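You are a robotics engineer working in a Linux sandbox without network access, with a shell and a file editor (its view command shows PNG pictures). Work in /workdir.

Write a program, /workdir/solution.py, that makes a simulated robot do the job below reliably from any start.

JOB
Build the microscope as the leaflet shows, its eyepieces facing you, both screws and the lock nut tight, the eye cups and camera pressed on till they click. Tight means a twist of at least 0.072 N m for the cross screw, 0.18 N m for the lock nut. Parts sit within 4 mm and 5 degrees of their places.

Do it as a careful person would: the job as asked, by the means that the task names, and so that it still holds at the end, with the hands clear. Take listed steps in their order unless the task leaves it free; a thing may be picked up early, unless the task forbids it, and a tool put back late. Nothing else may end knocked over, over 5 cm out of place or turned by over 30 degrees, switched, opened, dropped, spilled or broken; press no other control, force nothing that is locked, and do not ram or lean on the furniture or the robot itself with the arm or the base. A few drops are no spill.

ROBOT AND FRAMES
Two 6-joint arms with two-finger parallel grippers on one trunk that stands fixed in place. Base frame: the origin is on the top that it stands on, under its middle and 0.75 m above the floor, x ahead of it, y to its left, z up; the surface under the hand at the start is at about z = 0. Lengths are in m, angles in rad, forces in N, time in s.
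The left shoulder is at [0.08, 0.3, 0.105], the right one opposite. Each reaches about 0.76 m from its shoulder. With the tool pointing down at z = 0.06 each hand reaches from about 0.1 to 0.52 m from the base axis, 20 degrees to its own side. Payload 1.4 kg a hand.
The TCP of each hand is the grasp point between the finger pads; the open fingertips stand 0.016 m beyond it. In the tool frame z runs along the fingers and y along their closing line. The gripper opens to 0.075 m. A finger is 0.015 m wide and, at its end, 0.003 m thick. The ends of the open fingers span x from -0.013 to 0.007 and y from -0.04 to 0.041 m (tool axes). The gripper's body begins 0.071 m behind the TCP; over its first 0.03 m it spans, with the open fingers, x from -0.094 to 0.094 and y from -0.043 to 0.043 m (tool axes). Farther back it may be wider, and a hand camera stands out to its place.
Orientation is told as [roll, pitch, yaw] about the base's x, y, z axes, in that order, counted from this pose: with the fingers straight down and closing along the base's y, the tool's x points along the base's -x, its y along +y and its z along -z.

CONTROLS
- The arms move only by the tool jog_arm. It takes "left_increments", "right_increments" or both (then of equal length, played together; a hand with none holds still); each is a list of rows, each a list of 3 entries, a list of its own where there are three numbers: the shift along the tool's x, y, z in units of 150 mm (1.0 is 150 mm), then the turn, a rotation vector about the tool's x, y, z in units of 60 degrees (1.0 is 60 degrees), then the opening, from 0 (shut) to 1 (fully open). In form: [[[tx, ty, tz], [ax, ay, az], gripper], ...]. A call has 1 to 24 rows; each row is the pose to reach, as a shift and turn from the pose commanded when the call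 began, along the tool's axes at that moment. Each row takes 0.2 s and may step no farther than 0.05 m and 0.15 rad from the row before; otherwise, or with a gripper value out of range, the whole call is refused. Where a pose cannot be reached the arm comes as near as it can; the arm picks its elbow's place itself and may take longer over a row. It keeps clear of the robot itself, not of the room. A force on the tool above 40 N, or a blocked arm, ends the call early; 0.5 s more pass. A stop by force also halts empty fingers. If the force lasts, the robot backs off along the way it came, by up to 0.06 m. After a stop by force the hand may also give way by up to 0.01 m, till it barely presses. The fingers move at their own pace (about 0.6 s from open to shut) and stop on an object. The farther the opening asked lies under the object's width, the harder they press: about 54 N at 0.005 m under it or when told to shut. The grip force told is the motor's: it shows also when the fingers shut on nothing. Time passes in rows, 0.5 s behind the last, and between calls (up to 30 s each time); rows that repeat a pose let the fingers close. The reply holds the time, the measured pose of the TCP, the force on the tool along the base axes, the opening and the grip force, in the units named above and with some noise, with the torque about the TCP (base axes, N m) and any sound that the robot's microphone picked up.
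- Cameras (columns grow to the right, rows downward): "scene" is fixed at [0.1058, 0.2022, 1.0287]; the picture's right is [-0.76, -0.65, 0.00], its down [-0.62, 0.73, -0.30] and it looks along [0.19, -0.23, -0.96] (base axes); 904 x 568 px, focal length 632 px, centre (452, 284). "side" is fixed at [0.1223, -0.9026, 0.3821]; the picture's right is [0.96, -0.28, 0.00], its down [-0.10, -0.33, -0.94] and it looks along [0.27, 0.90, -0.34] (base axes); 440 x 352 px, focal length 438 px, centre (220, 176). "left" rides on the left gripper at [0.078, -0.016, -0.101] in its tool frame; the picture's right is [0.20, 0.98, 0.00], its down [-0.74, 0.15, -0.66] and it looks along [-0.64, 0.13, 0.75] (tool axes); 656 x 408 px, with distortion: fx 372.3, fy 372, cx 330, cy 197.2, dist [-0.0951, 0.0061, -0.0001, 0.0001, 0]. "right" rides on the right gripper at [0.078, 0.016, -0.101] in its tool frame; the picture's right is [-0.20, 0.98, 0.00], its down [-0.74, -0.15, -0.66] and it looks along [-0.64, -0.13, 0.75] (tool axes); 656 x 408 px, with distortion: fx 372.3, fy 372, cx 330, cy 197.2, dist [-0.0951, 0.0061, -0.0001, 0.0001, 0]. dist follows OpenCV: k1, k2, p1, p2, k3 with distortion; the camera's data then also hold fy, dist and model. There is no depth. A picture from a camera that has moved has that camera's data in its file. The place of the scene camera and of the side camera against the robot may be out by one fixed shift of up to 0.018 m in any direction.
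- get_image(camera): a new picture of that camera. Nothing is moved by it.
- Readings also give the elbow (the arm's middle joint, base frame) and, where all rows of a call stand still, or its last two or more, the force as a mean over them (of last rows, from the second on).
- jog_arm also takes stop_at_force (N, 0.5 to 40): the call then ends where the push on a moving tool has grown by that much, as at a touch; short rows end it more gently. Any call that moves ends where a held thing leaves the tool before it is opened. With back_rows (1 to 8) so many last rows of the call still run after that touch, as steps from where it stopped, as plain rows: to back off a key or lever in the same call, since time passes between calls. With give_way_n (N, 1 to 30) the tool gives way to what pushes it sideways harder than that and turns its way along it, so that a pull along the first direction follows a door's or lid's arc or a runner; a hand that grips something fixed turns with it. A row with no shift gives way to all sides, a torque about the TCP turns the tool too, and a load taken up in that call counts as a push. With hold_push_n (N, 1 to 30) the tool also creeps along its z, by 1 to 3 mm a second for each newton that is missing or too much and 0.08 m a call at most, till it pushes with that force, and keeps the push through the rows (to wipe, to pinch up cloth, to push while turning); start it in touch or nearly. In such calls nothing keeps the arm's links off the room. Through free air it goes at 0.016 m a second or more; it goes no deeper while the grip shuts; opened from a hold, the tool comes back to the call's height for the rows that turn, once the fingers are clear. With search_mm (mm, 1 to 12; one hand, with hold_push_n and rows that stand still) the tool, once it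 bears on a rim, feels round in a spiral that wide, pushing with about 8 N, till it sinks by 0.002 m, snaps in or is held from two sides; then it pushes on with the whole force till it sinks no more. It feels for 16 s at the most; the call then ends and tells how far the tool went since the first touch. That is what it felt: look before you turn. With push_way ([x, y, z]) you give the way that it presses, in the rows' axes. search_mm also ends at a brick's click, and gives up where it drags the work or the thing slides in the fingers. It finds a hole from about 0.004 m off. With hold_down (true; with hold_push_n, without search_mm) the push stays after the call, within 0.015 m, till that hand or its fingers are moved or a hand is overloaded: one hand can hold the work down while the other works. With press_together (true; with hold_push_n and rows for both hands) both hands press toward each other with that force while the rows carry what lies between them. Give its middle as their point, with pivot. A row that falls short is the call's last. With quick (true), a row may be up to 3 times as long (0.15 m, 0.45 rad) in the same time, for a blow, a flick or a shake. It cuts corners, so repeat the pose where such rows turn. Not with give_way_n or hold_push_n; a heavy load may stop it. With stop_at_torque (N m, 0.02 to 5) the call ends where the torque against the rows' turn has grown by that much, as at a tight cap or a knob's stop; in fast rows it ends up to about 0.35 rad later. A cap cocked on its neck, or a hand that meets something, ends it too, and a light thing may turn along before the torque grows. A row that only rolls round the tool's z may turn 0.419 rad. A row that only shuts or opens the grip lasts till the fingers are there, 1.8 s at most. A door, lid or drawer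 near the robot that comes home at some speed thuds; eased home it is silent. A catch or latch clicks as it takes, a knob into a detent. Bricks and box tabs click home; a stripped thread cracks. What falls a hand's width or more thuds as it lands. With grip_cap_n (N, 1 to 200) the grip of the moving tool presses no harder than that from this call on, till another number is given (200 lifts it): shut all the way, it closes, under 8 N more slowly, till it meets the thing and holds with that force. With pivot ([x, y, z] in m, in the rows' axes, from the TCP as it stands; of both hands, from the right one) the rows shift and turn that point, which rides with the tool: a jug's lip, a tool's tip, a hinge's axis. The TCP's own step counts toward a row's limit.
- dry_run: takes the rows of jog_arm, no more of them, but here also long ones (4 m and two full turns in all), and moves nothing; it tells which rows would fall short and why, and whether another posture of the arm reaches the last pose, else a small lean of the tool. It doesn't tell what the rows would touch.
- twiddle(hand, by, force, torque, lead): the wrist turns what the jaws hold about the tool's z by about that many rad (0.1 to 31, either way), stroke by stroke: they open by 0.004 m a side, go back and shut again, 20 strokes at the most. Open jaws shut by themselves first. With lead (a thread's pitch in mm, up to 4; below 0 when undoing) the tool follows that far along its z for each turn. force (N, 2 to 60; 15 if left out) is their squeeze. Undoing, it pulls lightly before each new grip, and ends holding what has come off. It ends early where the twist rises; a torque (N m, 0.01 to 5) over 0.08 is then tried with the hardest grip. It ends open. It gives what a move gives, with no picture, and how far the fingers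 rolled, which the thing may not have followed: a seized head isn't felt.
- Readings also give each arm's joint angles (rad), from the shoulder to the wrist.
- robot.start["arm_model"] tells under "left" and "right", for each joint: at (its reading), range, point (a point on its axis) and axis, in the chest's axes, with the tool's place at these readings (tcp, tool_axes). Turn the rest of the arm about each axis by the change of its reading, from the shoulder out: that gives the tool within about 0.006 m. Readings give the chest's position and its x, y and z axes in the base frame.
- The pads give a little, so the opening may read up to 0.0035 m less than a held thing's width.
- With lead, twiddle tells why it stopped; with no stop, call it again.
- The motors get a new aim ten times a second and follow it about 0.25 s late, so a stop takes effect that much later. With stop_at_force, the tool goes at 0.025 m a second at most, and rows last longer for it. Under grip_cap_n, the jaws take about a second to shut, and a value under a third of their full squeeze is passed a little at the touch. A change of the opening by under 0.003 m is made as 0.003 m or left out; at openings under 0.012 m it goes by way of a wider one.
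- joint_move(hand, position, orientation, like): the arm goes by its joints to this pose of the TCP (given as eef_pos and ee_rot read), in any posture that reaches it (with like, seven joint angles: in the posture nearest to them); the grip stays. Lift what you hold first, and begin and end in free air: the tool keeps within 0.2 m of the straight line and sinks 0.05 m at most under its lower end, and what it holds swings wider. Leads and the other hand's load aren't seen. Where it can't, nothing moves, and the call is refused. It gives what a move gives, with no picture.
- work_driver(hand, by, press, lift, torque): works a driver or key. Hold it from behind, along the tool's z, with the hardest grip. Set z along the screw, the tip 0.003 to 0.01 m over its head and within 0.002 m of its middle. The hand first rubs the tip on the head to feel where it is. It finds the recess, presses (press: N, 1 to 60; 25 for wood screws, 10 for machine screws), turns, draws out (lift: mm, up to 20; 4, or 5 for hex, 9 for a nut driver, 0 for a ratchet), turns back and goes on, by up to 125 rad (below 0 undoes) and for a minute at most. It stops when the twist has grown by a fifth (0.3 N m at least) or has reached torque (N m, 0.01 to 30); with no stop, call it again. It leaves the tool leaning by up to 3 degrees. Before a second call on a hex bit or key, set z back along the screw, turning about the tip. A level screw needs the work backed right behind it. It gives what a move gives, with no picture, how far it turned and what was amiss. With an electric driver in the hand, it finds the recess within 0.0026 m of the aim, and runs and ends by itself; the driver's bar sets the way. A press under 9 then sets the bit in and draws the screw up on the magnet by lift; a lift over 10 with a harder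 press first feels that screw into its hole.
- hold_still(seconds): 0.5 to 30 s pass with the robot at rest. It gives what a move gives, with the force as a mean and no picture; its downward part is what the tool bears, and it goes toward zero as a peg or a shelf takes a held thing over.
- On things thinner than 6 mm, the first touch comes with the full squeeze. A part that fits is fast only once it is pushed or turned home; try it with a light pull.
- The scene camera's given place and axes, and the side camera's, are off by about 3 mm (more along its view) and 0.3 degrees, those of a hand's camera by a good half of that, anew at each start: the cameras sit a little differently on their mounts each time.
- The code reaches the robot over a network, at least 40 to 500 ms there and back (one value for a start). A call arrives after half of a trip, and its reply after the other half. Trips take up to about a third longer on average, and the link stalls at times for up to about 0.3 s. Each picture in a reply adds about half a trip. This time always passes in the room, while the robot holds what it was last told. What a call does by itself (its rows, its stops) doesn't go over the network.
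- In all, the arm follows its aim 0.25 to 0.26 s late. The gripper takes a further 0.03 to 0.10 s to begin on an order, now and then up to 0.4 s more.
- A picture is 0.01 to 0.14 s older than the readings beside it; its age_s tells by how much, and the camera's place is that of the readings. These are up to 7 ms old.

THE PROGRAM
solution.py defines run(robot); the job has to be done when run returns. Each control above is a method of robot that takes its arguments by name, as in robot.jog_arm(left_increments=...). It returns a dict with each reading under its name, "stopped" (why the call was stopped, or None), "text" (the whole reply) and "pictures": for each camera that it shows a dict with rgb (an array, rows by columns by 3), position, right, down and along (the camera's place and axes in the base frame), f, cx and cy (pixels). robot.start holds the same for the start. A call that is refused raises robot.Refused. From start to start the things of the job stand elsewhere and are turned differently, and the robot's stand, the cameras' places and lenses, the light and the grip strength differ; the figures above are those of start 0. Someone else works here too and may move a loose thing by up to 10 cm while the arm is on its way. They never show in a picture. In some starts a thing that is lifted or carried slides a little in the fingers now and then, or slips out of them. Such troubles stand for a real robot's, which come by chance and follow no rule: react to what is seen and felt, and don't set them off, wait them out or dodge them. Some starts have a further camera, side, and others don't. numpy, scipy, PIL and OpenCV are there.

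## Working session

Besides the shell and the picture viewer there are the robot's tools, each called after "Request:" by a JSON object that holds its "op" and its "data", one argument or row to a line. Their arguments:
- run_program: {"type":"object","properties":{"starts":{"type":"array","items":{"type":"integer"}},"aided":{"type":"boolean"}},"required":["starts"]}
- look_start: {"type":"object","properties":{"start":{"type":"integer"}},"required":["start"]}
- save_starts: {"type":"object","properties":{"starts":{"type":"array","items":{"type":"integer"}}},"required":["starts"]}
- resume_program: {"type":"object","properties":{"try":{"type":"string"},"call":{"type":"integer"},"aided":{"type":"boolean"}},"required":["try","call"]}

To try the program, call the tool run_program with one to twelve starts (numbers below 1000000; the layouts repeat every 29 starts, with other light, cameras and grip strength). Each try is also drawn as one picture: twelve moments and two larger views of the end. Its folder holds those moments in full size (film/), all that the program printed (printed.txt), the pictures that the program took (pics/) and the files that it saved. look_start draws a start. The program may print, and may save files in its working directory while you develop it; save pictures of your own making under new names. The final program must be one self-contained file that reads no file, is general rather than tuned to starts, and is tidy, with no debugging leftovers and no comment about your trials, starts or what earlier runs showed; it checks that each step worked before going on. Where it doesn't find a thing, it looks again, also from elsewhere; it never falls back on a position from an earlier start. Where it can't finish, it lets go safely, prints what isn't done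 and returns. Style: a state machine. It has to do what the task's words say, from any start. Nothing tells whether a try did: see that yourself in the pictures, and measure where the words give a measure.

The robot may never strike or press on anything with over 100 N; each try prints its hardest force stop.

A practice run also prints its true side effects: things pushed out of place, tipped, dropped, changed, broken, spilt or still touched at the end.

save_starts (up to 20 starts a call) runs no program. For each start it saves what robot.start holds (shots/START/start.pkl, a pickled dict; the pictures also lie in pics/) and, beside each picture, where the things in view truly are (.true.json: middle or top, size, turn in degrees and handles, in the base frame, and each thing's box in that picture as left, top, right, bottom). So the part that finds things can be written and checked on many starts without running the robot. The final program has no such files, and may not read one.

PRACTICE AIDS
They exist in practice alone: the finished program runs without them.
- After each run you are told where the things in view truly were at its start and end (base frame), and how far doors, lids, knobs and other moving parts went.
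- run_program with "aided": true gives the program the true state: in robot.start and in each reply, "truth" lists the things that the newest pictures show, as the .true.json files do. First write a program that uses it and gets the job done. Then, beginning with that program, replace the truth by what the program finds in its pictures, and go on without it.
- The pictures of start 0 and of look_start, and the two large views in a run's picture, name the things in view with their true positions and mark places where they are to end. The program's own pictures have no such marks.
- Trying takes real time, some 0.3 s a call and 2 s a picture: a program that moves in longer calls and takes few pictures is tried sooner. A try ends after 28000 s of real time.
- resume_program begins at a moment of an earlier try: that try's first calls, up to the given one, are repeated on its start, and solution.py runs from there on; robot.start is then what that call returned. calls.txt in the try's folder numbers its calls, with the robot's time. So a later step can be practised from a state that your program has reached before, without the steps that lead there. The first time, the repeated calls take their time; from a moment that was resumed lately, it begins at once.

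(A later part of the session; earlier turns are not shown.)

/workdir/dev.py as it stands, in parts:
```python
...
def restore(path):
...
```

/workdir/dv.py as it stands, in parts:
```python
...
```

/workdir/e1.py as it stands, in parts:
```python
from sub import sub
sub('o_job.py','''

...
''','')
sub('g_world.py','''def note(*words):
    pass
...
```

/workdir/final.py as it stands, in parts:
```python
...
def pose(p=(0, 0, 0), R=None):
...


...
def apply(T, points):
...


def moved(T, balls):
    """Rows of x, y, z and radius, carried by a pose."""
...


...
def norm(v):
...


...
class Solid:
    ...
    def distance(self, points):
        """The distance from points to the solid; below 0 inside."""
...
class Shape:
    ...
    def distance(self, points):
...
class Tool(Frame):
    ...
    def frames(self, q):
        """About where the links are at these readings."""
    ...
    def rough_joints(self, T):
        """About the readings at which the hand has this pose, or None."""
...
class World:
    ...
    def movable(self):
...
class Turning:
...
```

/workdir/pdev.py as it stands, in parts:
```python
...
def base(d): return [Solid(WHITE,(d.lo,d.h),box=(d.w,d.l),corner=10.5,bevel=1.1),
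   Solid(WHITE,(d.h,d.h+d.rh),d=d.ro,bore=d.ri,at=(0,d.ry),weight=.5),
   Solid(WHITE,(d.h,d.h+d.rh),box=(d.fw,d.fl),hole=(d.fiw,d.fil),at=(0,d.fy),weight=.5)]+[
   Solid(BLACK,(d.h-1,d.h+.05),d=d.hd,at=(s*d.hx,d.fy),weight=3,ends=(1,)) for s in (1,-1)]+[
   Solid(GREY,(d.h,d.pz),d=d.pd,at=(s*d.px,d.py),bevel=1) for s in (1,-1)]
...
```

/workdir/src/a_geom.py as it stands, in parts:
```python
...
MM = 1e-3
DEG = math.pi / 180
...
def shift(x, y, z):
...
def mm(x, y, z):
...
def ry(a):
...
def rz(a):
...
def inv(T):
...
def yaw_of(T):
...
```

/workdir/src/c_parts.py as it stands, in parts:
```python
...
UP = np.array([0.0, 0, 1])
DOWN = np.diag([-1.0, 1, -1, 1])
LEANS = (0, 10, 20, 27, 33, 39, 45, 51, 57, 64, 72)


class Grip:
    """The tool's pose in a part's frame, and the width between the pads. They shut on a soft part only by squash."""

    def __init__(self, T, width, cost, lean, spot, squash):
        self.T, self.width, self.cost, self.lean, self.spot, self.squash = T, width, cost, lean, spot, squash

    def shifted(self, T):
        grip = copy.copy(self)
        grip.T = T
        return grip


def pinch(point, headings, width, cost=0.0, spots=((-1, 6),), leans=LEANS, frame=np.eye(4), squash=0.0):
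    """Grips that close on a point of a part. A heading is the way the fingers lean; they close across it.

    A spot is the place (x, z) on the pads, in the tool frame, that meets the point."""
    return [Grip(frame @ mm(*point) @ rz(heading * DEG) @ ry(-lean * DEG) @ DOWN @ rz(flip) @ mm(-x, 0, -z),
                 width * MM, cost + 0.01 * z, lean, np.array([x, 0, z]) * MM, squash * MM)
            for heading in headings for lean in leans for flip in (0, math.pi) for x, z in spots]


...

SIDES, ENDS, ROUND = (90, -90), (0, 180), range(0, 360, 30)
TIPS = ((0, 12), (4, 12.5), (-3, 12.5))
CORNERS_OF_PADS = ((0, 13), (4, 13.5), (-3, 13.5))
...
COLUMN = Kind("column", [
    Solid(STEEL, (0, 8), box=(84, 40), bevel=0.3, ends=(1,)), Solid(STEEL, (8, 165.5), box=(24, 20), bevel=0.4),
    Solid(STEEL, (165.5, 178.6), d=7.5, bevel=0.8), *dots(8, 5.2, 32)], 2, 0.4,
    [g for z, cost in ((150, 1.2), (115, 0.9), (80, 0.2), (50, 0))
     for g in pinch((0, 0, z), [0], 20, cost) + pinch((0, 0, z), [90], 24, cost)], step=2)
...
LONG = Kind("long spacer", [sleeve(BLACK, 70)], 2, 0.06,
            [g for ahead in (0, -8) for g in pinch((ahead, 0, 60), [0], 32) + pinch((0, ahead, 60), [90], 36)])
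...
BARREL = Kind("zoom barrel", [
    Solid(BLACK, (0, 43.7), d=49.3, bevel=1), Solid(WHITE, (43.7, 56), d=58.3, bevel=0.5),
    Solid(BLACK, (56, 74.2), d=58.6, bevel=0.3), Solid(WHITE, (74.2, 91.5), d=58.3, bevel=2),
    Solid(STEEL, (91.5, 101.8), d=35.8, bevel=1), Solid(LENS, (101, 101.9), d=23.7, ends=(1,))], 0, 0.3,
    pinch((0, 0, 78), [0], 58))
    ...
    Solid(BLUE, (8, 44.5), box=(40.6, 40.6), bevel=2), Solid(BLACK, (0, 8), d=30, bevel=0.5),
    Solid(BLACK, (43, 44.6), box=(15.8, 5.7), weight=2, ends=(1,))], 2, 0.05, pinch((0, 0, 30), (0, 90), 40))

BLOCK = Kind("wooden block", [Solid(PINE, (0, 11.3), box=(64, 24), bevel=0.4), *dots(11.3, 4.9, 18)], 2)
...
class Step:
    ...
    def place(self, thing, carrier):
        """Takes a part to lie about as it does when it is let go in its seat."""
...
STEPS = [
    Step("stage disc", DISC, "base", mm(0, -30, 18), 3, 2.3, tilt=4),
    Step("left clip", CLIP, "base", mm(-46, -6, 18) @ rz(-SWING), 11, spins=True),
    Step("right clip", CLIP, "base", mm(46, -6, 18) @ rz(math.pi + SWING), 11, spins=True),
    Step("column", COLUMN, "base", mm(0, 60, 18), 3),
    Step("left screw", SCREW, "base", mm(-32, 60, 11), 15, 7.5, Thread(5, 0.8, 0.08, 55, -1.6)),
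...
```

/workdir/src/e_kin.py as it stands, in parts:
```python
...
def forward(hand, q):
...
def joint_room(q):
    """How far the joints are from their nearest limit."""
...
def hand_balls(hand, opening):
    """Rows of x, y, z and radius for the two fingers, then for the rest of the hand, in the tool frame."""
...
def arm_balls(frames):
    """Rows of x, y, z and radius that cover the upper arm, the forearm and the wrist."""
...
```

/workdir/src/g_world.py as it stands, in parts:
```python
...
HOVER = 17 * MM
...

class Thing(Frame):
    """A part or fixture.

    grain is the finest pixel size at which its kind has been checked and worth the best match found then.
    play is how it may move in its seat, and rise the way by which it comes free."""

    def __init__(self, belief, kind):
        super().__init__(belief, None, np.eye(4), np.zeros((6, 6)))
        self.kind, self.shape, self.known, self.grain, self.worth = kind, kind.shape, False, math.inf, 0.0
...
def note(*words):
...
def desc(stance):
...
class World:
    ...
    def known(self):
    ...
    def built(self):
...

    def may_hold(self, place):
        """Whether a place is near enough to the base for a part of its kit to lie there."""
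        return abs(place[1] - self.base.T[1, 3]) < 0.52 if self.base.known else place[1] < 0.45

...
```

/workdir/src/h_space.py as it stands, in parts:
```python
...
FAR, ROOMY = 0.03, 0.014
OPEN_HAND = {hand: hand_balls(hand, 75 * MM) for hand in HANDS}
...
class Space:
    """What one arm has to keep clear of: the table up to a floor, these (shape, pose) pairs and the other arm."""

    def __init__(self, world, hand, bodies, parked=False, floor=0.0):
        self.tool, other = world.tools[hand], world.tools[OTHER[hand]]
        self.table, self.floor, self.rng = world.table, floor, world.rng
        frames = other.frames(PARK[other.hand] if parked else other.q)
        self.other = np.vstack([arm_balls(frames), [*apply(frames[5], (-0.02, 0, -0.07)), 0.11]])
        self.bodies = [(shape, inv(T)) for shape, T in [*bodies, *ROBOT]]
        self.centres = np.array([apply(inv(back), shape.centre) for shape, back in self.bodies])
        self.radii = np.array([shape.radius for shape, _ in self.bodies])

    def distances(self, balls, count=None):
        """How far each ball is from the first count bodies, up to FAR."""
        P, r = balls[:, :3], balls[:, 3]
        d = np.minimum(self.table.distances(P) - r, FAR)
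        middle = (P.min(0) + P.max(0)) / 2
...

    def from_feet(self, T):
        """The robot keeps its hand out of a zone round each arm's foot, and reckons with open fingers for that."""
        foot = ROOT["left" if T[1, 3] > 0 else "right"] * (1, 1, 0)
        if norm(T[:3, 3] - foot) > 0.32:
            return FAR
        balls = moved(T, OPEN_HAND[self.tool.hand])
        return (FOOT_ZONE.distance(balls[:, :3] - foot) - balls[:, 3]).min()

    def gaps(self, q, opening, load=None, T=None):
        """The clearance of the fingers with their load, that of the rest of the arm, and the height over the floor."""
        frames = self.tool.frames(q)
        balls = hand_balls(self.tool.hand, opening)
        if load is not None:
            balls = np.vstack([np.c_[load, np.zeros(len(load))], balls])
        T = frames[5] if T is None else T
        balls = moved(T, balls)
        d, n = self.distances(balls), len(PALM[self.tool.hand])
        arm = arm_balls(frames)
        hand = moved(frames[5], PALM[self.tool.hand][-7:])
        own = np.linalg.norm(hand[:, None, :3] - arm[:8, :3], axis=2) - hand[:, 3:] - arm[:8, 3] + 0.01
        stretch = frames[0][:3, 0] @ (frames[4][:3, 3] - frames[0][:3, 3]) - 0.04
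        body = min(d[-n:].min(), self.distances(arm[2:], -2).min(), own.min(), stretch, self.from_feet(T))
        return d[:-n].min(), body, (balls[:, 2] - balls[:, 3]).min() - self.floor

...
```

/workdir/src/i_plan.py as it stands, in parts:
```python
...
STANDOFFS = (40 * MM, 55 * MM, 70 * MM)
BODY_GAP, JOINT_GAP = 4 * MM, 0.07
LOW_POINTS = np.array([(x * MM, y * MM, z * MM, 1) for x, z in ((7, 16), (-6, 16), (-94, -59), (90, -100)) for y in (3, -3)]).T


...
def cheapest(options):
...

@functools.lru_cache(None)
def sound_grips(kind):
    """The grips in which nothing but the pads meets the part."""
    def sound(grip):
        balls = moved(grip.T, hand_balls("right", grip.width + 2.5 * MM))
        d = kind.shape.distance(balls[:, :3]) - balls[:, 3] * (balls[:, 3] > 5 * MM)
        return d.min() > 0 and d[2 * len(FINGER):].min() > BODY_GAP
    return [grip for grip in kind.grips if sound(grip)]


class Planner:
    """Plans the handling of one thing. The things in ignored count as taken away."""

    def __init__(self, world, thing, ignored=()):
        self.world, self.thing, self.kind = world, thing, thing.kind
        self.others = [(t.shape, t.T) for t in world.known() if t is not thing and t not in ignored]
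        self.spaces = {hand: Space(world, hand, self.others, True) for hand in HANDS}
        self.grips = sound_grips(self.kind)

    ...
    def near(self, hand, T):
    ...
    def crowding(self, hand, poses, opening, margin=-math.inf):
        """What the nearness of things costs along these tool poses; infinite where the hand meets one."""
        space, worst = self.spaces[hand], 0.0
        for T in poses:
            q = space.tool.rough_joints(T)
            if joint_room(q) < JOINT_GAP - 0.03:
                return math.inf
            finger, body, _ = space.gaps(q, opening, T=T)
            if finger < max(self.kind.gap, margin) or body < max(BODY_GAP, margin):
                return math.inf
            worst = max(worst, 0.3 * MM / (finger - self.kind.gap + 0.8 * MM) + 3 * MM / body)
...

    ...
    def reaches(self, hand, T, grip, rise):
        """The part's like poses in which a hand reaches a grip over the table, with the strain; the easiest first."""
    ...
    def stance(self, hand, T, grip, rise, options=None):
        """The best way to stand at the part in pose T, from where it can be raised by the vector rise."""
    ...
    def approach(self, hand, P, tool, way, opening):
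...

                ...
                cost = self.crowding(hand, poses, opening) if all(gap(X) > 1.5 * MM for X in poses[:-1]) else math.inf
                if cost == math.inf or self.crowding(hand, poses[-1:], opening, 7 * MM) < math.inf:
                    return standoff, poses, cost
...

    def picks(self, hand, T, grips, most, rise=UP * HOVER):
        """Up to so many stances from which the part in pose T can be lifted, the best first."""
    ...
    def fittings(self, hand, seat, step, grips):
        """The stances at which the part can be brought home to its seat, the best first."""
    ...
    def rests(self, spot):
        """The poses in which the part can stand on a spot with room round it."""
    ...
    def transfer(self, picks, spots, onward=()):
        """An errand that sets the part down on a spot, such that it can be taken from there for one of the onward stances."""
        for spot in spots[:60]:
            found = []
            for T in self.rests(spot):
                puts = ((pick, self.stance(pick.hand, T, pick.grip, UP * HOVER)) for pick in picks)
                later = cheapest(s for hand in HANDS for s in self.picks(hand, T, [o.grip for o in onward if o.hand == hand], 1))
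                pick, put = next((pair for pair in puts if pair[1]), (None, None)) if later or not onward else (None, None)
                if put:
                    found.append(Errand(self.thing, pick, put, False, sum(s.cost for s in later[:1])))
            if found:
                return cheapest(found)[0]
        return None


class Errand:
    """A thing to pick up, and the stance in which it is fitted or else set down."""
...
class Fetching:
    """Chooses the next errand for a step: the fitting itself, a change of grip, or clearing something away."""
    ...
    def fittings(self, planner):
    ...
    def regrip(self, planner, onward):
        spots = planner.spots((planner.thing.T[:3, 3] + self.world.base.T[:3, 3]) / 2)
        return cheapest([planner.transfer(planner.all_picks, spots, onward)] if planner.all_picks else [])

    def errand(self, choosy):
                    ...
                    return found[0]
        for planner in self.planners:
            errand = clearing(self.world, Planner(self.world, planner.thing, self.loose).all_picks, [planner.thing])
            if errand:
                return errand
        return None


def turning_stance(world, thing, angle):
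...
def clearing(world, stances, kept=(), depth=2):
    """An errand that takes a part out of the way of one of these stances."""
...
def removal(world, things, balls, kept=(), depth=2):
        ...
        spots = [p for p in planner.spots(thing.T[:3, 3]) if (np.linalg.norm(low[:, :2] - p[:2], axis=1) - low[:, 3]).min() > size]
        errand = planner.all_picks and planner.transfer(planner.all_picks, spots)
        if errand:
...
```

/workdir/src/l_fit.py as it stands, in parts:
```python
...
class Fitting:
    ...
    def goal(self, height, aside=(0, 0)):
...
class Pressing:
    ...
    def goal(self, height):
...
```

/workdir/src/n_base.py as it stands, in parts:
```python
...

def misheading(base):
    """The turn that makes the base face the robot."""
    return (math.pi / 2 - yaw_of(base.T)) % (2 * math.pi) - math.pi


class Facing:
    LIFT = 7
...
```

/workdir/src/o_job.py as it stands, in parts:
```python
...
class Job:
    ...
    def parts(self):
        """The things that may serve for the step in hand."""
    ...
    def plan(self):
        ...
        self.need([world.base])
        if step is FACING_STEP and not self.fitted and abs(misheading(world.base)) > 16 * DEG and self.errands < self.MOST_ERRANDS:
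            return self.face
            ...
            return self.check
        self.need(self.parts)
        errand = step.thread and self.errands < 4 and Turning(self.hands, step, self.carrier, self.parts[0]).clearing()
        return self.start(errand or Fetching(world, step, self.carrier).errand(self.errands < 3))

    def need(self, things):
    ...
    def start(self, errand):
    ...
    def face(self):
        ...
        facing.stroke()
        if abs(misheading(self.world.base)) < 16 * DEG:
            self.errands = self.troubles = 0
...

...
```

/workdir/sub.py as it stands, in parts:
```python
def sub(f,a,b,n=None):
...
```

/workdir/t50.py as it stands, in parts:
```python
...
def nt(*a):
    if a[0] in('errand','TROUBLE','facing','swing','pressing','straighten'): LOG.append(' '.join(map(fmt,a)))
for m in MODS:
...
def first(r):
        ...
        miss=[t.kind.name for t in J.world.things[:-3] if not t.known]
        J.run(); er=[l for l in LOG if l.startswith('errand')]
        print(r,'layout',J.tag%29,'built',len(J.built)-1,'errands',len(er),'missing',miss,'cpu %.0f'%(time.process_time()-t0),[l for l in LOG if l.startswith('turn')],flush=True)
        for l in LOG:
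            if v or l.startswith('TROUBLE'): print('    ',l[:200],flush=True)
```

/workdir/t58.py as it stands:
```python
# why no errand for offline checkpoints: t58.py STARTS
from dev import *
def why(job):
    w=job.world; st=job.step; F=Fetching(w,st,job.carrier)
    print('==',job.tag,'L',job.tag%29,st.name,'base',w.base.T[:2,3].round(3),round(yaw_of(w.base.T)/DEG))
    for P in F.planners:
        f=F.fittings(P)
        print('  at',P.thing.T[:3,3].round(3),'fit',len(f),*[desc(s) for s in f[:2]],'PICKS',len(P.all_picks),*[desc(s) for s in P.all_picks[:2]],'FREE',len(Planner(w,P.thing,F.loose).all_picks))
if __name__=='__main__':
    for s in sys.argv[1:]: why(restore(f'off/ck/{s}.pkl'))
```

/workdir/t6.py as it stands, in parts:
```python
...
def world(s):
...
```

```bash
cd /workdir; cat > t62.py <<'EOF'
# best achievable self gaps for near-foot parts, by roll
from dev import *
from t50 import first
def gaps(w,hand,T,width):
    q=w.tools[hand].rough_joints(T)
    if joint_room(q)<.03: return None
    F=w.tools[hand].frames(q); arm=arm_balls(F); h=moved(T,PALM[hand][-7:]); H=moved(T,OPEN_HAND[hand]); b=moved(T,hand_balls(hand,width+5*MM))
    own=(np.linalg.norm(h[:,None,:3]-arm[:8,:3],axis=2)-h[:,3:]-arm[:8,3]+0.01).min()
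    zone=(FOOT_ZONE.distance(H[:,:3]-ROOT['right']*(1,1,0))-H[:,3]).min()
    foot=(ARM_FOOT.distance(b[:,:3]-ROOT['right']*(1,1,0))-b[:,3]).min()
    return np.array([own+.006,zone,foot,(b[:,2]-b[:,3]).min()+.002])*1e3
for r,kind,z,width in (('63_34',CLIP,14,12),('59_14',CLIP,14,12),('64_51',CUP,11,34),('63_44',CUP,11,34),('64_50',SCREW,4.3,8.6)):
    w=first(r).world
    for t in w.movable():
        if t.kind is kind and norm(t.T[:2,3]-ROOT['right'][:2])<.095:
            p=apply(t.T,(0,0,0 if kind is not SCREW else .0167))*(1,1,0)+(0,0,z*MM); print(r,kind.name,p.round(3))
            for hand in HANDS:
              for rolls in ((0,),(10,-10),(20,-20)):
                best=(-99,)
                for hd in range(0,360,6):
                    for lean in range(9,60,3):
                        for fl in (0,180):
                          for ro in rolls:
                            T=pose(p)@rz(hd*DEG)@ry(-lean*DEG)@DOWN@rz((fl+ro)*DEG)@mm(-3 if fl==0 else 2,0,-13)
                            g=gaps(w,hand,T,width*MM)
                            if g is not None and g.min()>best[0]: best=(g.min(),hd,lean,fl,ro,g.round())
                print('   ',hand,*best[1:])
EOF
python3 t62.py
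```

```text
63_34 stage clip [ 0.12 -0.26  0.01]
    right 204 45 180 0 [2. 1. 5. 0.]
    right 210 42 180 10 [6. 1. 4. 3.]
    right 222 33 180 20 [ 3. -1.  4.  9.]
    left 210 45 180 0 [91. -3.  5.  0.]
    left 210 42 180 10 [83.  1.  4.  3.]
    left 216 42 180 20 [98. -1.  4.  2.]
63_34 stage clip [ 0.13 -0.34  0.01]
    right 144 42 180 0 [ 2.  3. 11.  6.]
    right 156 42 180 10 [ 6.  6. 12.  3.]
    right 168 39 180 20 [ 6.  8. 12.  8.]
    left 228 57 0 0 [113. -36. -15.  -3.]
    left 228 45 180 10 [105. -23.   5.  -3.]
    left 228 51 180 20 [113. -17.   6. -16.]
59_14 stage clip [ 0.13 -0.34  0.01]
    right 150 39 180 0 [12. 11. 18. 11.]
    right 156 36 180 10 [13. 10. 18. 10.]
    right 168 33 180 20 [10. 12. 12.  9.]
    left 234 57 0 0 [122. -32. -15.  -3.]
    left 234 57 0 -10 [120. -24.  -3.   0.]
    left 228 51 180 20 [112. -16.  13. -16.]
64_51 eye cup [ 0.14 -0.32  0.01]
    right 144 39 180 0 [ 6.  5. 14.  8.]
    right 156 33 180 10 [ 7.  7. 16.  6.]
    right 168 27 180 20 [ 6.  9. 14.  5.]
    left 228 57 0 0 [116. -16.   0.  -6.]
    left 222 57 0 10 [107.  -9.   4.  -8.]
    left 222 54 0 20 [106.  -6.   3.   1.]
63_44 eye cup [ 0.14 -0.34  0.01]
    right 132 36 180 0 [ 9.  8. 15.  8.]
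    right 138 24 180 10 [7. 7. 8. 7.]
    right 144 21 180 20 [14.  6. 10.  6.]
    left 234 57 0 0 [120. -27. -10.  -6.]
    left 234 57 0 -10 [118. -19.   2.  -3.]
    left 234 45 180 20 [112. -14.   8. -10.]
64_50 screw [ 0.16 -0.28  0.  ]
    right 144 9 180 0 [35.  4. 21.  3.]
    right 138 9 180 -10 [27.  7. 13.  2.]
    right 126 9 180 -20 [26.  5. 12.  2.]
    left 222 27 180 0 [86. 18. 22.  2.]
    left 228 24 180 10 [88. 15.  7.  1.]
    left 228 27 180 20 [90. 14.  3.  0.]
```

```bash
cd /workdir; cat > t63.py <<'EOF'
from dev import *
for s in sys.argv[1:]:
    job=restore(f'off/ck/{s}.pkl'); w=job.world; st=job.step; F=Fetching(w,st,job.carrier); P=F.planners[0]
    print(s,st.name,*[desc(x) for x in F.fittings(P)],sep=' | ')
    print(' picks',*[desc(x) for x in P.all_picks],sep=' | ')
    seat=F.seat
    if st.kind is CAMERA:
      for hand in HANDS:
       for hd in (0,90,180,270):
        for lean in (45,51,57,60,64,68):
          for fl in (0,1):
            for z in (30,38):
              g=pinch((0,0,z),[hd],40,leans=[lean])[fl]
              T=seat@g.T; q=w.tools[hand].rough_joints(T); q2=w.tools[hand].rough_joints(pose(UP*.025)@T)
              if joint_room(q2)>-.1 and z==38: print('   ',hand,hd,lean,fl,z,'room %.2f %.2f'%(joint_room(q),joint_room(q2)),np.round(q2,2),np.round(np.array(P.spaces[hand].gaps(q,.047,T=T)[:2])*1e3))
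EOF
python3 t63.py 9 45 54 | cut -c1-420
```

```text
9 | camera | r c1.4 l72 w40 h87 z31 b0.9 | l c1.5 l72 w40 h-93 z31 b0.9 | r c1.5 l72 w40 h-3 z31 b1.0 | r c1.6 l57 w40 h-3 z32 b1.0 | r c1.7 l64 w40 h-3 z32 b1.1 | l c1.7 l57 w40 h-93 z32 b1.0 | l c1.7 l72 w40 h-3 z31 b0.9 | r c1.8 l64 w40 h87 z32 b1.2 | l c1.8 l64 w40 h-93 z32 b1.2 | r c2.2 l57 w40 h87^ z34 b1.4
 picks | r c0.4 l0 w40 h35 z36 | r c0.4 l0 w40 h35 z36 | r c0.4 l10 w40 h-24 z36 | r c0.4 l10 w40 h156^ z36 | r c0.4 l0 w40 h35 z36 | r c0.4 l0 w40 h35 z36 | r c0.4 l20 w40 h-24 z35 | r c0.4 l10 w40 h-114^ z36
    right 90 45 1 38 room 0.02 0.01 [ 1.17 -0.11  1.38  1.53 -0.71 -2.04] [ 6. 30.]
    right 90 51 0 38 room 0.14 0.01 [ 1.    0.03  1.03  1.52 -0.73  0.84] [22. 30.]
    right 90 51 1 38 room 0.02 0.02 [ 1.21 -0.16  1.5   1.43 -0.82 -2.04] [-0. 24.]
    right 90 57 0 38 room 0.26 0.14 [ 1.05 -0.05  1.19  1.39 -0.83  0.83] [23. 30.]
    right 90 57 1 38 room 0.01 0.01 [ 1.24 -0.21  1.62  1.31 -0.92 -2.05] [-2. 14.]
    right 90 60 0 38 room 0.32 0.21 [ 1.08 -0.09  1.26  1.32 -0.89  0.82] [23. 30.]
    right 90 60 1 38 room -0.01 -0.01 [ 1.25 -0.23  1.68  1.25 -0.97 -2.07] [-2.  9.]
    right 90 64 0 38 room 0.41 0.31 [ 1.11 -0.14  1.36  1.23 -0.96  0.8 ] [23. 29.]
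    right 90 64 1 38 room -0.04 -0.04 [ 1.26 -0.26  1.75  1.16 -1.04 -2.1 ] [-5.  2.]
    right 90 68 0 38 room 0.51 0.41 [ 1.14 -0.19  1.46  1.13 -1.02  0.77] [24. 23.]
    right 90 68 1 38 room -0.09 -0.09 [ 1.27 -0.29  1.84  1.04 -1.1  -2.15] [-7. -2.]
    right 180 45 1 38 room 0.05 -0.05 [ 0.24 -0.06  1.34  1.59  0.74  1.97] [23. 30.]
    right 180 51 0 38 room 0.08 -0.05 [ 0.41  0.07  0.98  1.59  0.78 -0.9 ] [22. 30.]
    right 180 51 1 38 room 0.09 0.04 [ 0.21 -0.11  1.46  1.49  0.85  1.97] [23. 30.]
    right 180 57 0 38 room 0.19 0.07 [ 0.36 -0.01  1.14  1.46  0.88 -0.9 ] [23. 30.]
    right 180 57 1 38 room 0.09 0.09 [ 0.18 -0.15  1.57  1.39  0.96  1.97] [22. 30.]
    right 180 60 0 38 room 0.25 0.13 [ 0.33 -0.05  1.22  1.4   0.94 -0.89] [23. 30.]
    right 180 60 1 38 room 0.07 0.07 [ 0.17 -0.17  1.63  1.34  1.01  1.99] [22. 30.]
    right 180 64 0 38 room 0.33 0.22 [ 0.3  -0.09  1.31  1.31  1.01 -0.87] [23. 30.]
    right 180 64 1 38 room 0.05 0.05 [ 0.16 -0.2   1.71  1.25  1.08  2.01] [21. 30.]
    right 180 68 0 38 room 0.43 0.32 [ 0.27 -0.14  1.41  1.21  1.08 -0.84] [24. 30.]
    right 180 68 1 38 room 0.00 0.00 [ 0.15 -0.23  1.79  1.15  1.14  2.06] [17. 30.]
    left 0 57 0 38 room 0.45 0.22 [-0.81  0.42  0.67  1.26 -0.67  0.57] [23. 30.]
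    left 0 60 0 38 room 0.57 0.40 [-0.79  0.33  0.85  1.11 -0.71  0.55] [23. 30.]
    left 0 64 0 38 room 0.72 0.58 [-0.78  0.24  1.03  0.95 -0.75  0.51] [23. 30.]
    left 0 68 0 38 room 0.75 0.74 [-0.76  0.17  1.19  0.78 -0.79  0.46] [24. 30.]
    left 90 57 1 38 room -0.01 -0.01 [-1.36  0.5   0.8   1.51  0.92  2.07] [-2. 14.]
    left 90 60 1 38 room -0.03 -0.03 [-1.37  0.45  0.91  1.42  0.97  2.09] [-2.  9.]
    left 90 64 1 38 room -0.07 -0.07 [-1.37  0.4   1.04  1.28  1.03  2.13] [-5.  2.]
45 | ring lamp | r c2.7 l45 w36 h-7 z19 b2.0 | r c3.2 l39 w36 h-7 z20 b2.0
 picks | l c0.6 l16 w36 h-77 z22 | l c0.6 l16 w36 h-77 z22 | l c0.6 l20 w36 h-77 z21 | l c0.6 l20 w36 h-77 z21 | l c0.7 l24 w36 h-77 z21 | l c0.7 l24 w36 h-77 z21 | l c0.7 l27 w36 h-77 z21 | l c0.7 l27 w36 h-77 z21 | r c0.9 l24 w36 h103 z21 | r c1.0 l27 w36 h103 z21 | r c1.0 l33 w36 h103 z21 | r c1.0 l24 w36 h103 z21 | r c1.0 l39 w36 h103 z20 | r c1.0 l33 w36 h103 z21 | r c1.0 l39 w36 h103 z20 | r c1.0 l27 w36 h103 z
54 | ring lamp | r c2.7 l45 w36 h-5 z19 b2.0 | r c3.2 l39 w36 h-5 z20 b2.0
 picks | l c0.7 l16 w36 h-91 z22 | l c0.7 l16 w36 h-91 z22 | l c0.7 l20 w36 h-91 z21 | l c0.7 l20 w36 h-91 z21 | l c0.7 l24 w36 h-91 z21 | l c0.7 l24 w36 h-91 z21 | l c0.7 l27 w36 h-91 z21 | l c0.7 l27 w36 h-91 z21 | r c0.8 l20 w36 h89 z21 | r c0.9 l20 w36 h89 z21 | r c0.9 l24 w36 h89 z21 | r c0.9 l27 w36 h89 z21 | r c0.9 l24 w36 h89 z21 | r c0.9 l27 w36 h89 z21 | r c0.9 l33 w36 h89 z21 | r c1.0 l33 w36 h89 z21
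```

```bash
cd /workdir; cp -r src /tmp/src_ctx11; cat > e12.py <<'EOF'
from sub import sub
sub('c_parts.py','''    """The tool's pose in a part's frame, and the width between the pads. They shut on a soft part only by squash."""

    def __init__(self, T, width, cost, lean, spot, squash):
        self.T, self.width, self.cost, self.lean, self.spot, self.squash = T, width, cost, lean, spot, squash

    def shifted(self, T):
        grip = copy.copy(self)
        grip.T = T
        return grip
''','''    """The tool's pose in a part's frame, and the width between the pads. They shut on a soft part only by squash.

    axis is the frame of the pinched piece, where that is round."""

    def __init__(self, T, width, cost, lean, spot, squash, axis):
        self.T, self.width, self.cost, self.lean, self.spot, self.squash, self.axis = T, width, cost, lean, spot, squash, axis

    def shifted(self, T, **changes):
        grip = copy.copy(self)
        vars(grip).update(changes, T=T)
        return grip
''')
sub('c_parts.py','''                 width * MM, cost + 0.01 * z, lean, np.array([x, 0, z]) * MM, squash * MM)
''','''                 width * MM, cost + 0.01 * z, lean, np.array([x, 0, z]) * MM, squash * MM, frame @ mm(*point) if headings is ROUND else None)
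''')
sub('c_parts.py','''LEANS = (0, 10, 20, 27, 33, 39, 45, 51, 57, 64, 72)
''','''LEANS = (0, 10, 20, 27, 33, 39, 45, 51, 57, 64, 72)
SIDES, ENDS, ROUND = (90, -90), (0, 180), range(0, 360, 30)
''')
sub('c_parts.py','''SIDES, ENDS, ROUND = (90, -90), (0, 180), range(0, 360, 30)
TIPS =''','''TIPS =''')
sub('c_parts.py','''2, 0.05, pinch((0, 0, 30), (0, 90), 40))''','''2, 0.05,
    pinch((0, 0, 30), (0, 90), 40) + pinch((0, 0, 36), (0, 90), 40, 0.1, leans=(51, 57, 61)))''')
sub('h_space.py','''    """What one arm has to keep clear of: the table up to a floor, these (shape, pose) pairs and the other arm."""

    def __init__(self, world, hand, bodies, parked=False, floor=0.0):
        self.tool, other = world.tools[hand], world.tools[OTHER[hand]]
        self.table, self.floor, self.rng = world.table, floor, world.rng
''','''    """What one arm has to keep clear of: the table up to a floor, these (shape, pose) pairs and the other arm.

    The robot keeps clear of itself in any case, so the room that it asks for may be reckoned with some lenience."""

    def __init__(self, world, hand, bodies, parked=False, floor=0.0, lenience=0.0):
        self.tool, other = world.tools[hand], world.tools[OTHER[hand]]
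        self.table, self.floor, self.rng, self.lenience = world.table, floor, world.rng, lenience
''')
sub('h_space.py','''    def from_feet(self, T):
        """The robot keeps its hand out of a zone round each arm's foot, and reckons with open fingers for that."""
        foot = ROOT["left" if T[1, 3] > 0 else "right"] * (1, 1, 0)
        if norm(T[:3, 3] - foot) > 0.32:
            return FAR
        balls = moved(T, OPEN_HAND[self.tool.hand])
''','''    def from_feet(self, q, place):
        """The robot keeps its hand out of a zone round each arm's foot. It goes by its readings and reckons with open fingers."""
        foot = ROOT["left" if place[1] > 0 else "right"] * (1, 1, 0)
        if norm(place - foot) > 0.32:
            return FAR
        balls = moved(forward(self.tool.hand, q), OPEN_HAND[self.tool.hand])
''')
sub('h_space.py','''        body = min(d[-n:].min(), self.distances(arm[2:], -2).min(), own.min(), stretch, self.from_feet(T))
''','''        robot = min(own.min() + self.lenience, self.from_feet(q, T[:3, 3])) + self.lenience
        body = min(d[-n:].min(), self.distances(arm[2:], -2).min(), stretch, robot)
''')
sub('g_world.py','''    def may_hold(self, place):''','''    def coming(self, kind):
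        """The shapes and poses of the parts that are still to be built on before the last one of a kind is fetched."""
        poses, bodies = {"base": self.base.T @ rz(misheading(self.base) * self.askance())}, []
        for step in STEPS[:max(k for k, step in enumerate(STEPS) if step.kind is kind)]:
            poses[step.name] = poses[step.carrier] @ step.seat
            bodies.append((step.kind.shape, poses[step.name]))
        return bodies[len(self.built()) - 1:]

    def askance(self):
        """Whether the base has to be turned to face the robot."""
        return abs(misheading(self.base)) > 16 * DEG

    def may_hold(self, place):''')
sub('n_base.py','''def misheading(base):
    """The turn that makes the base face the robot."""
    return (math.pi / 2 - yaw_of(base.T)) % (2 * math.pi) - math.pi


''','')
sub('g_world.py','''class Thing(Frame):''','''def misheading(base):
    """The turn that makes the base face the robot."""
    return (math.pi / 2 - yaw_of(base.T)) % (2 * math.pi) - math.pi


class Thing(Frame):''')
sub('i_plan.py','''@functools.lru_cache(None)
def sound_grips(kind):
    """The grips in which nothing but the pads meets the part."""
    def sound(grip):
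        balls = moved(grip.T, hand_balls("right", grip.width + 2.5 * MM))
        d = kind.shape.distance(balls[:, :3]) - balls[:, 3] * (balls[:, 3] > 5 * MM)
        return d.min() > 0 and d[2 * len(FINGER):].min() > BODY_GAP
    return [grip for grip in kind.grips if sound(grip)]


class Planner:
    """Plans the handling of one thing. The things in ignored count as taken away."""

    def __init__(self, world, thing, ignored=()):
        self.world, self.thing, self.kind = world, thing, thing.kind
        self.others = [(t.shape, t.T) for t in world.known() if t is not thing and t not in ignored]
        self.spaces = {hand: Space(world, hand, self.others, True) for hand in HANDS}
''','''def is_sound(kind, grip):
    """Whether nothing but the pads meets the part."""
    balls = moved(grip.T, hand_balls("right", grip.width + 2.5 * MM))
    d = kind.shape.distance(balls[:, :3]) - balls[:, 3] * (balls[:, 3] > 5 * MM)
    return d.min() > 0 and d[2 * len(FINGER):].min() > BODY_GAP


@functools.lru_cache(None)
def sound_grips(kind):
    return [grip for grip in kind.grips if is_sound(kind, grip)]


@functools.lru_cache(None)
def tip_grips(kind):
    """Finely graded grips that hold a part near its top, with the very ends of the fingers."""
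    grips = []
    for grip in sound_grips(kind):
        pad, axis = apply(grip.T, grip.spot + (0, grip.width / 2, 0)), grip.axis if kind.folds else np.eye(4)
        rises = [0.0] + [z for z in (3 * MM, 6 * MM) if kind.shape.distance((pad + UP * (z + 3 * MM))[None])[0] < 1 * MM][-1:]
        turns = [np.eye(4)] if axis is None else [axis @ rz(angle * DEG) @ inv(axis) for angle in (-10, 0, 10)]
        for rise, turn, lean, depth in itertools.product(rises, turns, (-2, 0, 2), (13 * MM, 15.5 * MM)):
            spot = np.array([grip.spot[0], 0, max(depth, grip.spot[2])])
            grips.append(grip.shifted(shift(0, 0, rise) @ turn @ grip.T @ pose(grip.spot) @ ry(lean * DEG) @ pose(-spot),
                                      spot=spot, cost=grip.cost + 100 * (depth - 13 * MM)))
    return grips


class Planner:
    """Plans the handling of one thing. The things in ignored count as taken away, the bodies in added as standing there too."""

    BODY_GAP, ARRIVAL_GAP, LENIENCE = BODY_GAP, 7 * MM, 0.0

    def __init__(self, world, thing, ignored=(), added=()):
        self.world, self.thing, self.kind = world, thing, thing.kind
        self.others = [(t.shape, t.T) for t in world.known() if t is not thing and t not in ignored] + list(added)
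        self.spaces = {hand: Space(world, hand, self.others, True, 0.0, self.LENIENCE) for hand in HANDS}
''')
sub('i_plan.py','body < max(BODY_GAP, margin):','body < max(self.BODY_GAP, margin):')
sub('i_plan.py','self.crowding(hand, poses[-1:], opening, 7 * MM)','self.crowding(hand, poses[-1:], opening, self.ARRIVAL_GAP)')
sub('i_plan.py','''        """An errand that sets the part down on a spot, such that it can be taken from there for one of the onward stances."""
        for spot in spots[:60]:
            found = []
            for T in self.rests(spot):
                puts = ((pick, self.stance(pick.hand, T, pick.grip, UP * HOVER)) for pick in picks)
                later = cheapest(s for hand in HANDS for s in self.picks(hand, T, [o.grip for o in onward if o.hand == hand], 1))
                pick, put = next((pair for pair in puts if pair[1]), (None, None)) if later or not onward else (None, None)
                if put:
                    found.append(Errand(self.thing, pick, put, False, sum(s.cost for s in later[:1])))
            if found:
                return cheapest(found)[0]
        return None

''','''        """An errand that sets the part down on a spot from where it can be taken in its turn, for one of the onward stances."""
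        future = Planner(self.world, self.thing, added=self.world.coming(self.kind))
        grips = {hand: [stance.grip for stance in onward if stance.hand == hand] if onward else self.grips for hand in HANDS}
        for spot in spots[:120] if picks else ():
            found = []
            for T in future.rests(spot):
                later = next((stance for hand in HANDS for stance in future.picks(hand, T, grips[hand], 1)), None)
                puts = ((pick, self.stance(pick.hand, T, pick.grip, UP * HOVER)) for pick in picks if later)
                pick, put = next((pair for pair in puts if pair[1]), (None, None))
                if put:
                    found.append(Errand(self.thing, pick, put, False, later.cost))
            if found:
                return cheapest(found)[0]
        return None


class TightPlanner(Planner):
    """Plans for a thing that no ordinary grip gets at, with little room to spare."""

    BODY_GAP, ARRIVAL_GAP, LENIENCE = 1.5 * MM, 2 * MM, 5 * MM

    @functools.cached_property
    def all_picks(self):
        T, rise = self.thing.T, self.thing.rise
        options = [(self.crowding(hand, [P @ grip.T], grip.width + 7 * MM) + grip.cost + strain / 4, hand, grip, (strain, P))
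                   for hand in HANDS if self.near(hand, T) for grip in tip_grips(self.kind) for strain, P in self.reaches(hand, T, grip, rise)]
        stances = (self.stance(hand, T, grip, rise, [option]) for cost, hand, grip, option in sorted(options, key=lambda option: option[0])
                   if cost < math.inf and is_sound(self.kind, grip))
        return cheapest(itertools.islice(filter(None, stances), 12))

''')
sub('i_plan.py','''        return cheapest([planner.transfer(planner.all_picks, spots, onward)] if planner.all_picks else [])''','''        return cheapest([planner.transfer(planner.all_picks, spots, onward)])''')
sub('i_plan.py','''        for planner in self.planners:
            errand = clearing(self.world, Planner(self.world, planner.thing, self.loose).all_picks, [planner.thing])
            if errand:
                return errand
        return None

''','''        return next(filter(None, (rescue(self.world, planner.thing) for planner in self.planners)), None)


def stays_in_reach(world, thing):
    """Whether a hand will still get at a thing when the microscope has been built up to it."""
    planner = Planner(world, thing, world.movable(), world.coming(thing.kind))
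    return any(planner.picks(hand, thing.T, planner.grips, 1) for hand in HANDS)


def rescue(world, thing):
    """An errand that brings a thing from an awkward place to an easier one, or that makes room for doing so."""
    for method in (Planner, TightPlanner):
        planner = method(world, thing)
        spots = [p for p in planner.spots((thing.T[:3, 3] + EASY_PLACE) / 2) if norm(p - thing.T[:3, 3]) > 0.05]
        errand = planner.transfer(planner.all_picks, spots) or clearing(world, method(world, thing, world.movable()).all_picks, [thing])
        if errand:
            return errand
    return None

''')
sub('i_plan.py','''        errand = planner.all_picks and planner.transfer(planner.all_picks, spots)''','''        errand = planner.transfer(planner.all_picks, spots)''')
sub('i_plan.py','''BODY_GAP, JOINT_GAP = 4 * MM, 0.07
''','''BODY_GAP, JOINT_GAP = 4 * MM, 0.07
EASY_PLACE = np.array([0.35, -0.3, 0])
''')
sub('o_job.py','''abs(misheading(world.base)) > 16 * DEG and''','''world.askance() and''')
sub('o_job.py','''        if abs(misheading(self.world.base)) < 16 * DEG:''','''        if not self.world.askance():''')
sub('o_job.py','''        self.need(self.parts)
        errand = step.thread and self.errands < 4 and Turning(self.hands, step, self.carrier, self.parts[0]).clearing()
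        return self.start(errand or Fetching(world, step, self.carrier).errand(self.errands < 3))
''','''        return self.stage if step.kind in (COLUMN, LONG, BARREL) else self.fetch

    def stage(self):
        """Before the microscope grows, brings in the parts that would be out of reach in their turn."""
        for thing in self.world.movable():
            if thing not in self.parts and self.tries["staging", thing] < self.MOST_TRIES and not stays_in_reach(self.world, thing):
                self.errand = rescue(self.world, thing)
                self.tries["staging", thing] += 1 if self.errand else self.MOST_TRIES
                note("errand staging", thing.kind.name, self.errand and (self.errand.thing.kind.name, desc(self.errand.pick), desc(self.errand.goal), self.errand.goal.T[:2, 3]))
                if self.errand:
                    return self.take
        return self.fetch

    def fetch(self):
        self.need(self.parts)
        errand = self.step.thread and self.errands < 4 and Turning(self.hands, self.step, self.carrier, self.parts[0]).clearing()
        return self.start(errand or Fetching(self.world, self.step, self.carrier).errand(self.errands < 3))
''')
EOF
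python3 e12.py; head -20 src/a_geom.py
```

```text
import collections
import contextlib
import copy
import functools
import math

import cv2
import numpy as np

MM = 1e-3
DEG = math.pi / 180


# ---------------------------------------------------------------------------------------------
# Poses are 4 x 4 matrices.

def rotation(v):
    return cv2.Rodrigues(np.array(v, float))[0]
```

```bash
cd /workdir; sed -i 's/^import functools$/import functools\nimport itertools/' src/a_geom.py; sed -i "s/if a\[0\] in('errand',/if a[0] in('errand','errand staging',/; s/if v or l.startswith('TROUBLE')/if v or l.startswith(('TROUBLE','errand staging'))/" t50.py; sed -i 's/^        J.run();/        with contextlib.redirect_stdout(io.StringIO()): J.run()\n       /' t50.py; rm off/ck/*; export OMP_NUM_THREADS=1; (python3 t50.py 59_14 63_34 59_12 63_45 63_46 64_56 64_49 59_9 > oa.txt 2>&1 &) ; python3 t50.py 63_31 64_50 63_29 59_10 64_48 64_51 63_36 > ob.txt 2>&1 ; sleep 30; cat oa.txt ob.txt | cut -c1-190
```

```text
59_14 layout 14 built 18 errands 25 missing [] cpu 74 ['turn left 84', 'turn right 48', 'turn right 116']
     errand staging camera None
     errand staging camera None
     errand staging camera None
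     TROUBLE there is no way to get at the camera
     TROUBLE there is no way to get at the camera
     TROUBLE there is no way to get at the camera
63_34 layout 5 built 19 errands 26 missing [] cpu 59 ['turn right 44', 'turn right 44', 'turn right 116']
59_12 layout 12 built 19 errands 24 missing [] cpu 43 ['turn right 52', 'turn right 48', 'turn right 116']
     errand staging eye cup ('eye cup', 'r c0.6 l45 w34 h-20 z21', 'r c0.6 l45 w34 h-65 z21', array([ 0.32, -0.68]))
63_45 layout 16 built 7 errands 35 missing [] cpu 42 ['turn left 72', 'turn right 72']
     TROUBLE there is no way to get at the ring lamp
     TROUBLE there is no way to get at the ring lamp
     TROUBLE there is no way to get at the ring lamp
63_46 layout 17 built 16 errands 29 missing [] cpu 58 ['turn right 68', 'turn right 28', 'turn right 116']
     errand staging eye cup None
     errand staging eye cup ('eye cup', 'r c1.5 l51 w34 h-15 z20', 'r c1.7 l51 w34 h-60 z20', array([ 0.29, -0.7 ]))
     errand staging camera None
     errand staging eye cup None
     errand staging camera None
     errand staging eye cup None
     errand staging camera None
     TROUBLE there is no way to get at the right eye cup
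     TROUBLE there is no way to get at the right eye cup
     TROUBLE there is no way to get at the right eye cup
64_56 layout 27 built 19 errands 28 missing [] cpu 51 ['turn right 32', 'turn right 32', 'turn right 116']
     errand staging short spacer ('short spacer', 'r c1.8 l51 w36 h-1 z23', 'r c1.1 l51 w36 h30 z23', array([0.58, 0.01]))
64_49 layout 20 built 19 errands 26 missing [] cpu 45 ['turn right 44', 'turn right 28', 'turn right 116']
     errand staging binocular head ('binocular head', 'r c0.5 l51 w56 h-69 z30', 'r c0.6 l51 w56 h-90 z30', array([ 0.18, -0.71]))
59_9 layout 9 built 19 errands 26 missing [] cpu 63 ['turn left 80', 'turn right 48', 'turn right 116']
63_31 layout 2 built 19 errands 28 missing [] cpu 71 ['turn left 68', 'turn right 48', 'turn right 116']
64_50 layout 21 built 5 errands 32 missing [] cpu 177 ['turn right 52']
     errand staging camera ('camera', 'r c0.4 l27 w40 h-72 z35', 'r c0.7 l27 w40 h60 z35', array([ 0.18, -0.35]))
     TROUBLE there is no way to get at the right screw
     TROUBLE there is no way to get at the right screw
     TROUBLE there is no way to get at the right screw
63_29 layout 0 built 19 errands 29 missing [] cpu 67 ['turn left 84', 'turn right 24', 'turn right 116']
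     errand staging camera ('camera', 'r c0.5 l33 w40 h-151^ z36', 'r c0.6 l33 w40 h-60^ z36', array([ 0.3 , -0.27]))
59_10 layout 10 built 19 errands 25 missing [] cpu 45 ['turn right 28', 'turn right 32', 'turn right 116']
     errand staging short spacer ('short spacer', 'l c1.0 l51 w36 h-53 z23', 'l c0.9 l51 w36 h-30 z23', array([ 0.48, -0.2 ]))
     errand staging camera tube ('camera tube', 'r c0.6 l27 w30 h-170^ z41', 'r c0.4 l27 w30 h-155^ z41', array([ 0.21, -0.24]))
64_48 layout 19 built 19 errands 27 missing [] cpu 48 ['turn right 68', 'turn right 28', 'turn right 116']
     errand staging eyepiece ('eyepiece', 'r c0.3 l39 w28 h-45 z38', 'r c0.6 l39 w28 h60 z38', array([ 0.28, -0.34]))
     errand staging camera tube ('camera tube', 'r c0.8 l51 w30 h-45 z26', 'r c0.7 l51 w30 h-45 z26', array([ 0.41, -0.38]))
64_51 layout 22 built 19 errands 26 missing [] cpu 67 ['turn left 80', 'turn right 64', 'turn right 116']
     errand staging eye cup ('eye cup', 'r c0.6 l33 w34 h130^ z23', 'r c0.9 l33 w34 h-140^ z23', array([ 0.23, -0.41]))
63_36 layout 7 built 19 errands 28 missing [] cpu 54 ['turn right 48', 'turn right 12', 'turn right 116']
     TROUBLE the left arm does not reach
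```

```bash
cd /workdir; python3 t58.py 14 45 46 50 | cut -c1-250; python3 t59.py 14 50| cut -c1-250;  python3 t50.py 64_50 -v | sed -n 2,26p | cut -c1-150
```

```text
== 14 L 14 camera base [ 0.32 -0.08] -88
  at [ 0.06 -0.16 -0.  ] fit 14 r c1.4 l72 w40 h92 z31 b0.9 l c1.5 l72 w40 h-88 z31 b0.9 PICKS 0 FREE 0
== 45 L 16 ring lamp base [ 0.34 -0.09] -97
  at [0.47 0.25 0.  ] fit 2 r c2.7 l45 w36 h-7 z19 b2.0 r c3.2 l39 w36 h-7 z20 b2.0 PICKS 8 l c0.6 l16 w36 h-0 z22 l c0.6 l16 w36 h-0 z22 FREE 8
== 46 L 17 right eye cup base [ 0.35 -0.49] -90
  at [ 0.61 -0.75  0.  ] fit 14 r c1.2 l10 w34 h-12 z19 b0.5 r c1.3 l20 w34 h-29 z18 b0.5 PICKS 0 FREE 0
== 50 L 21 right screw base [ 0.36 -0.39] -90
  at [ 0.17 -0.44  0.  ] fit 14 r c1.8 l10 w9 h60^ z29 b0.9 r c1.9 l0 w9 h146 z30 b1.0 PICKS 8 r c0.6 l83.5 w9 h90 z22 r c0.6 l83.5 w9 h90 z15 FREE 8
14 camera [ 0.06 -0.16 -0.  ]
     errand left clip stage clip True r c1.1 l0 w12 h128 z20 r c1.4 l0 w12 h146 z20 b0.8 [0.35 -0.342]
     errand right clip stage clip False r c1.4 l33 w12 h-141^ z24 r c0.9 l33 w12 h90^ z24 [0.192 -0.387]
     errand right clip stage clip True r c0.5 l10 w12 h120^ z20 r c1.3 l10 w12 h118^ z20 b0.8 [0.35 -0.434]
     errand staging camera ('camera', 'r c0.4 l27 w40 h-72 z35', 'r c0.7 l27 w40 h60 z35', array([ 0.18, -0.35]))
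     errand column column True r c0.7 l27 w20 h85^ z86 r c1.1 l27 w20 h-90^ z86 b0.4 [0.416 -0.388]
     swing 52 52
     errand left screw screw False r c1.0 l72 w9 h151^ z18 r c0.7 l72 w9 h90^ z18 [0.27 -0.255]
     swing 52 52
     errand left screw screw True r c1.0 l45 w9 h90 z23 r c2.4 l45 w9 h-90^ z23 b1.4 [0.416 -0.356]
     turn right 52
     swing 28 28
     errand right screw eyepiece False r c0.4 l0 w28 h-3 z40 r c0.4 l0 w28 h0 z40 [0.06 -0.6]
     swing 28 28
     errand right screw screw False r c0.7 l51 w9 h119^ z23 r c0.8 l51 w9 h120^ z23 [0.125 -0.49]
     swing 28 28
     errand right screw screw False r c0.5 l83.5 w9 h107 z22 r c0.6 l83.5 w9 h90 z22 [0.17 -0.44]
     swing 28 28
     errand right screw screw False r c0.6 l83.5 w9 h90 z22 r c0.5 l83.5 w9 h107 z22 [0.125 -0.49]
     errand right screw screw False r c0.5 l83.5 w9 h107 z22 r c0.6 l83.5 w9 h90 z22 [0.17 -0.44]
     errand right screw screw False r c0.6 l83.5 w9 h90 z22 r c0.5 l83.5 w9 h107 z22 [0.125 -0.49]
     errand right screw screw False r c0.5 l83.5 w9 h107 z22 r c0.6 l83.5 w9 h90 z22 [0.17 -0.44]
     errand right screw screw False r c0.6 l83.5 w9 h90 z22 r c0.5 l83.5 w9 h107 z22 [0.125 -0.49]
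     errand right screw screw False r c0.5 l83.5 w9 h107 z22 r c0.6 l83.5 w9 h90 z22 [0.17 -0.44]
     errand right screw screw False r c0.6 l83.5 w9 h90 z22 r c0.5 l83.5 w9 h107 z22 [0.125 -0.49]
     errand right screw screw False r c0.5 l83.5 w9 h107 z22 r c0.6 l83.5 w9 h90 z22 [0.17 -0.44]Traceback (most recent call last):
  File "/workdir/t59.py", line 22, in <module>
    for t in job.parts: print(s,t.kind.name,t.T[:3,3].round(3)); blocks(job.world,t,3)
                                                                 ~~~~~~^^^^^^^^^^^^^^^
  File "/workdir/t59.py", line 11, in blocks
    d={nm:(s.distance(apply(inv(Y),b[:,:3]))-b[:,3]) for nm,(s,Y) in zip(("stand","footR","footL"),ROBOT)}; d["zone"]=np.full(len(b),sp.from_feet(X))
                                                                                                                                     ~~~~~~~~~~~~^^^
TypeError: Space.from_feet() missing 1 required positional argument: 'place'
```

```bash
cd /workdir; cat > t64.py <<'EOF'
# table maps of offline checkpoints
from dev import *
ims=[]
for s in sys.argv[1:]:
    job=restore(f'off/ck/{s}.pkl'); w=job.world; t=w.table
    img=np.full((*t.SIZE,3),128,np.uint8); img[t.bare]=(230,230,230); img[t.room==0]=(0,0,255); img[(t.smoothness>0)&t.bare]=(200,255,200)
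    img=cv2.resize(img,None,fx=3,fy=3,interpolation=0)
    for th in w.known():
        c=(apply(th.T,th.kind.skin)[:,:2]-t.CORNER)/t.CELL*3
        cv2.polylines(img,[cv2.convexHull(np.round(c[:,::-1]).astype(np.int32))],True,(255,0,0) if th.kind is not job.step.kind else (255,0,255),1+(th.kind is job.step.kind))
    for h in HANDS:
        c=((ROOT[h][:2]-t.CORNER)/t.CELL*3)[::-1].astype(int); cv2.circle(img,tuple(map(int,c)),33,(0,0,0)); cv2.rectangle(img,(int(c[0])-61,int(c[1])-24),(int(c[0])+61,int(c[1])+24),(0,0,0))
    ims.append(np.ascontiguousarray(img[::-1,::-1]))
ims+=[ims[0]*0]*(len(ims)%2)
cv2.imwrite('v/a.png',np.vstack([np.hstack(ims[k:k+2]) for k in range(0,len(ims),2)]))
EOF
python3 t64.py 14 45 46 50
```

```text
(no output)
```

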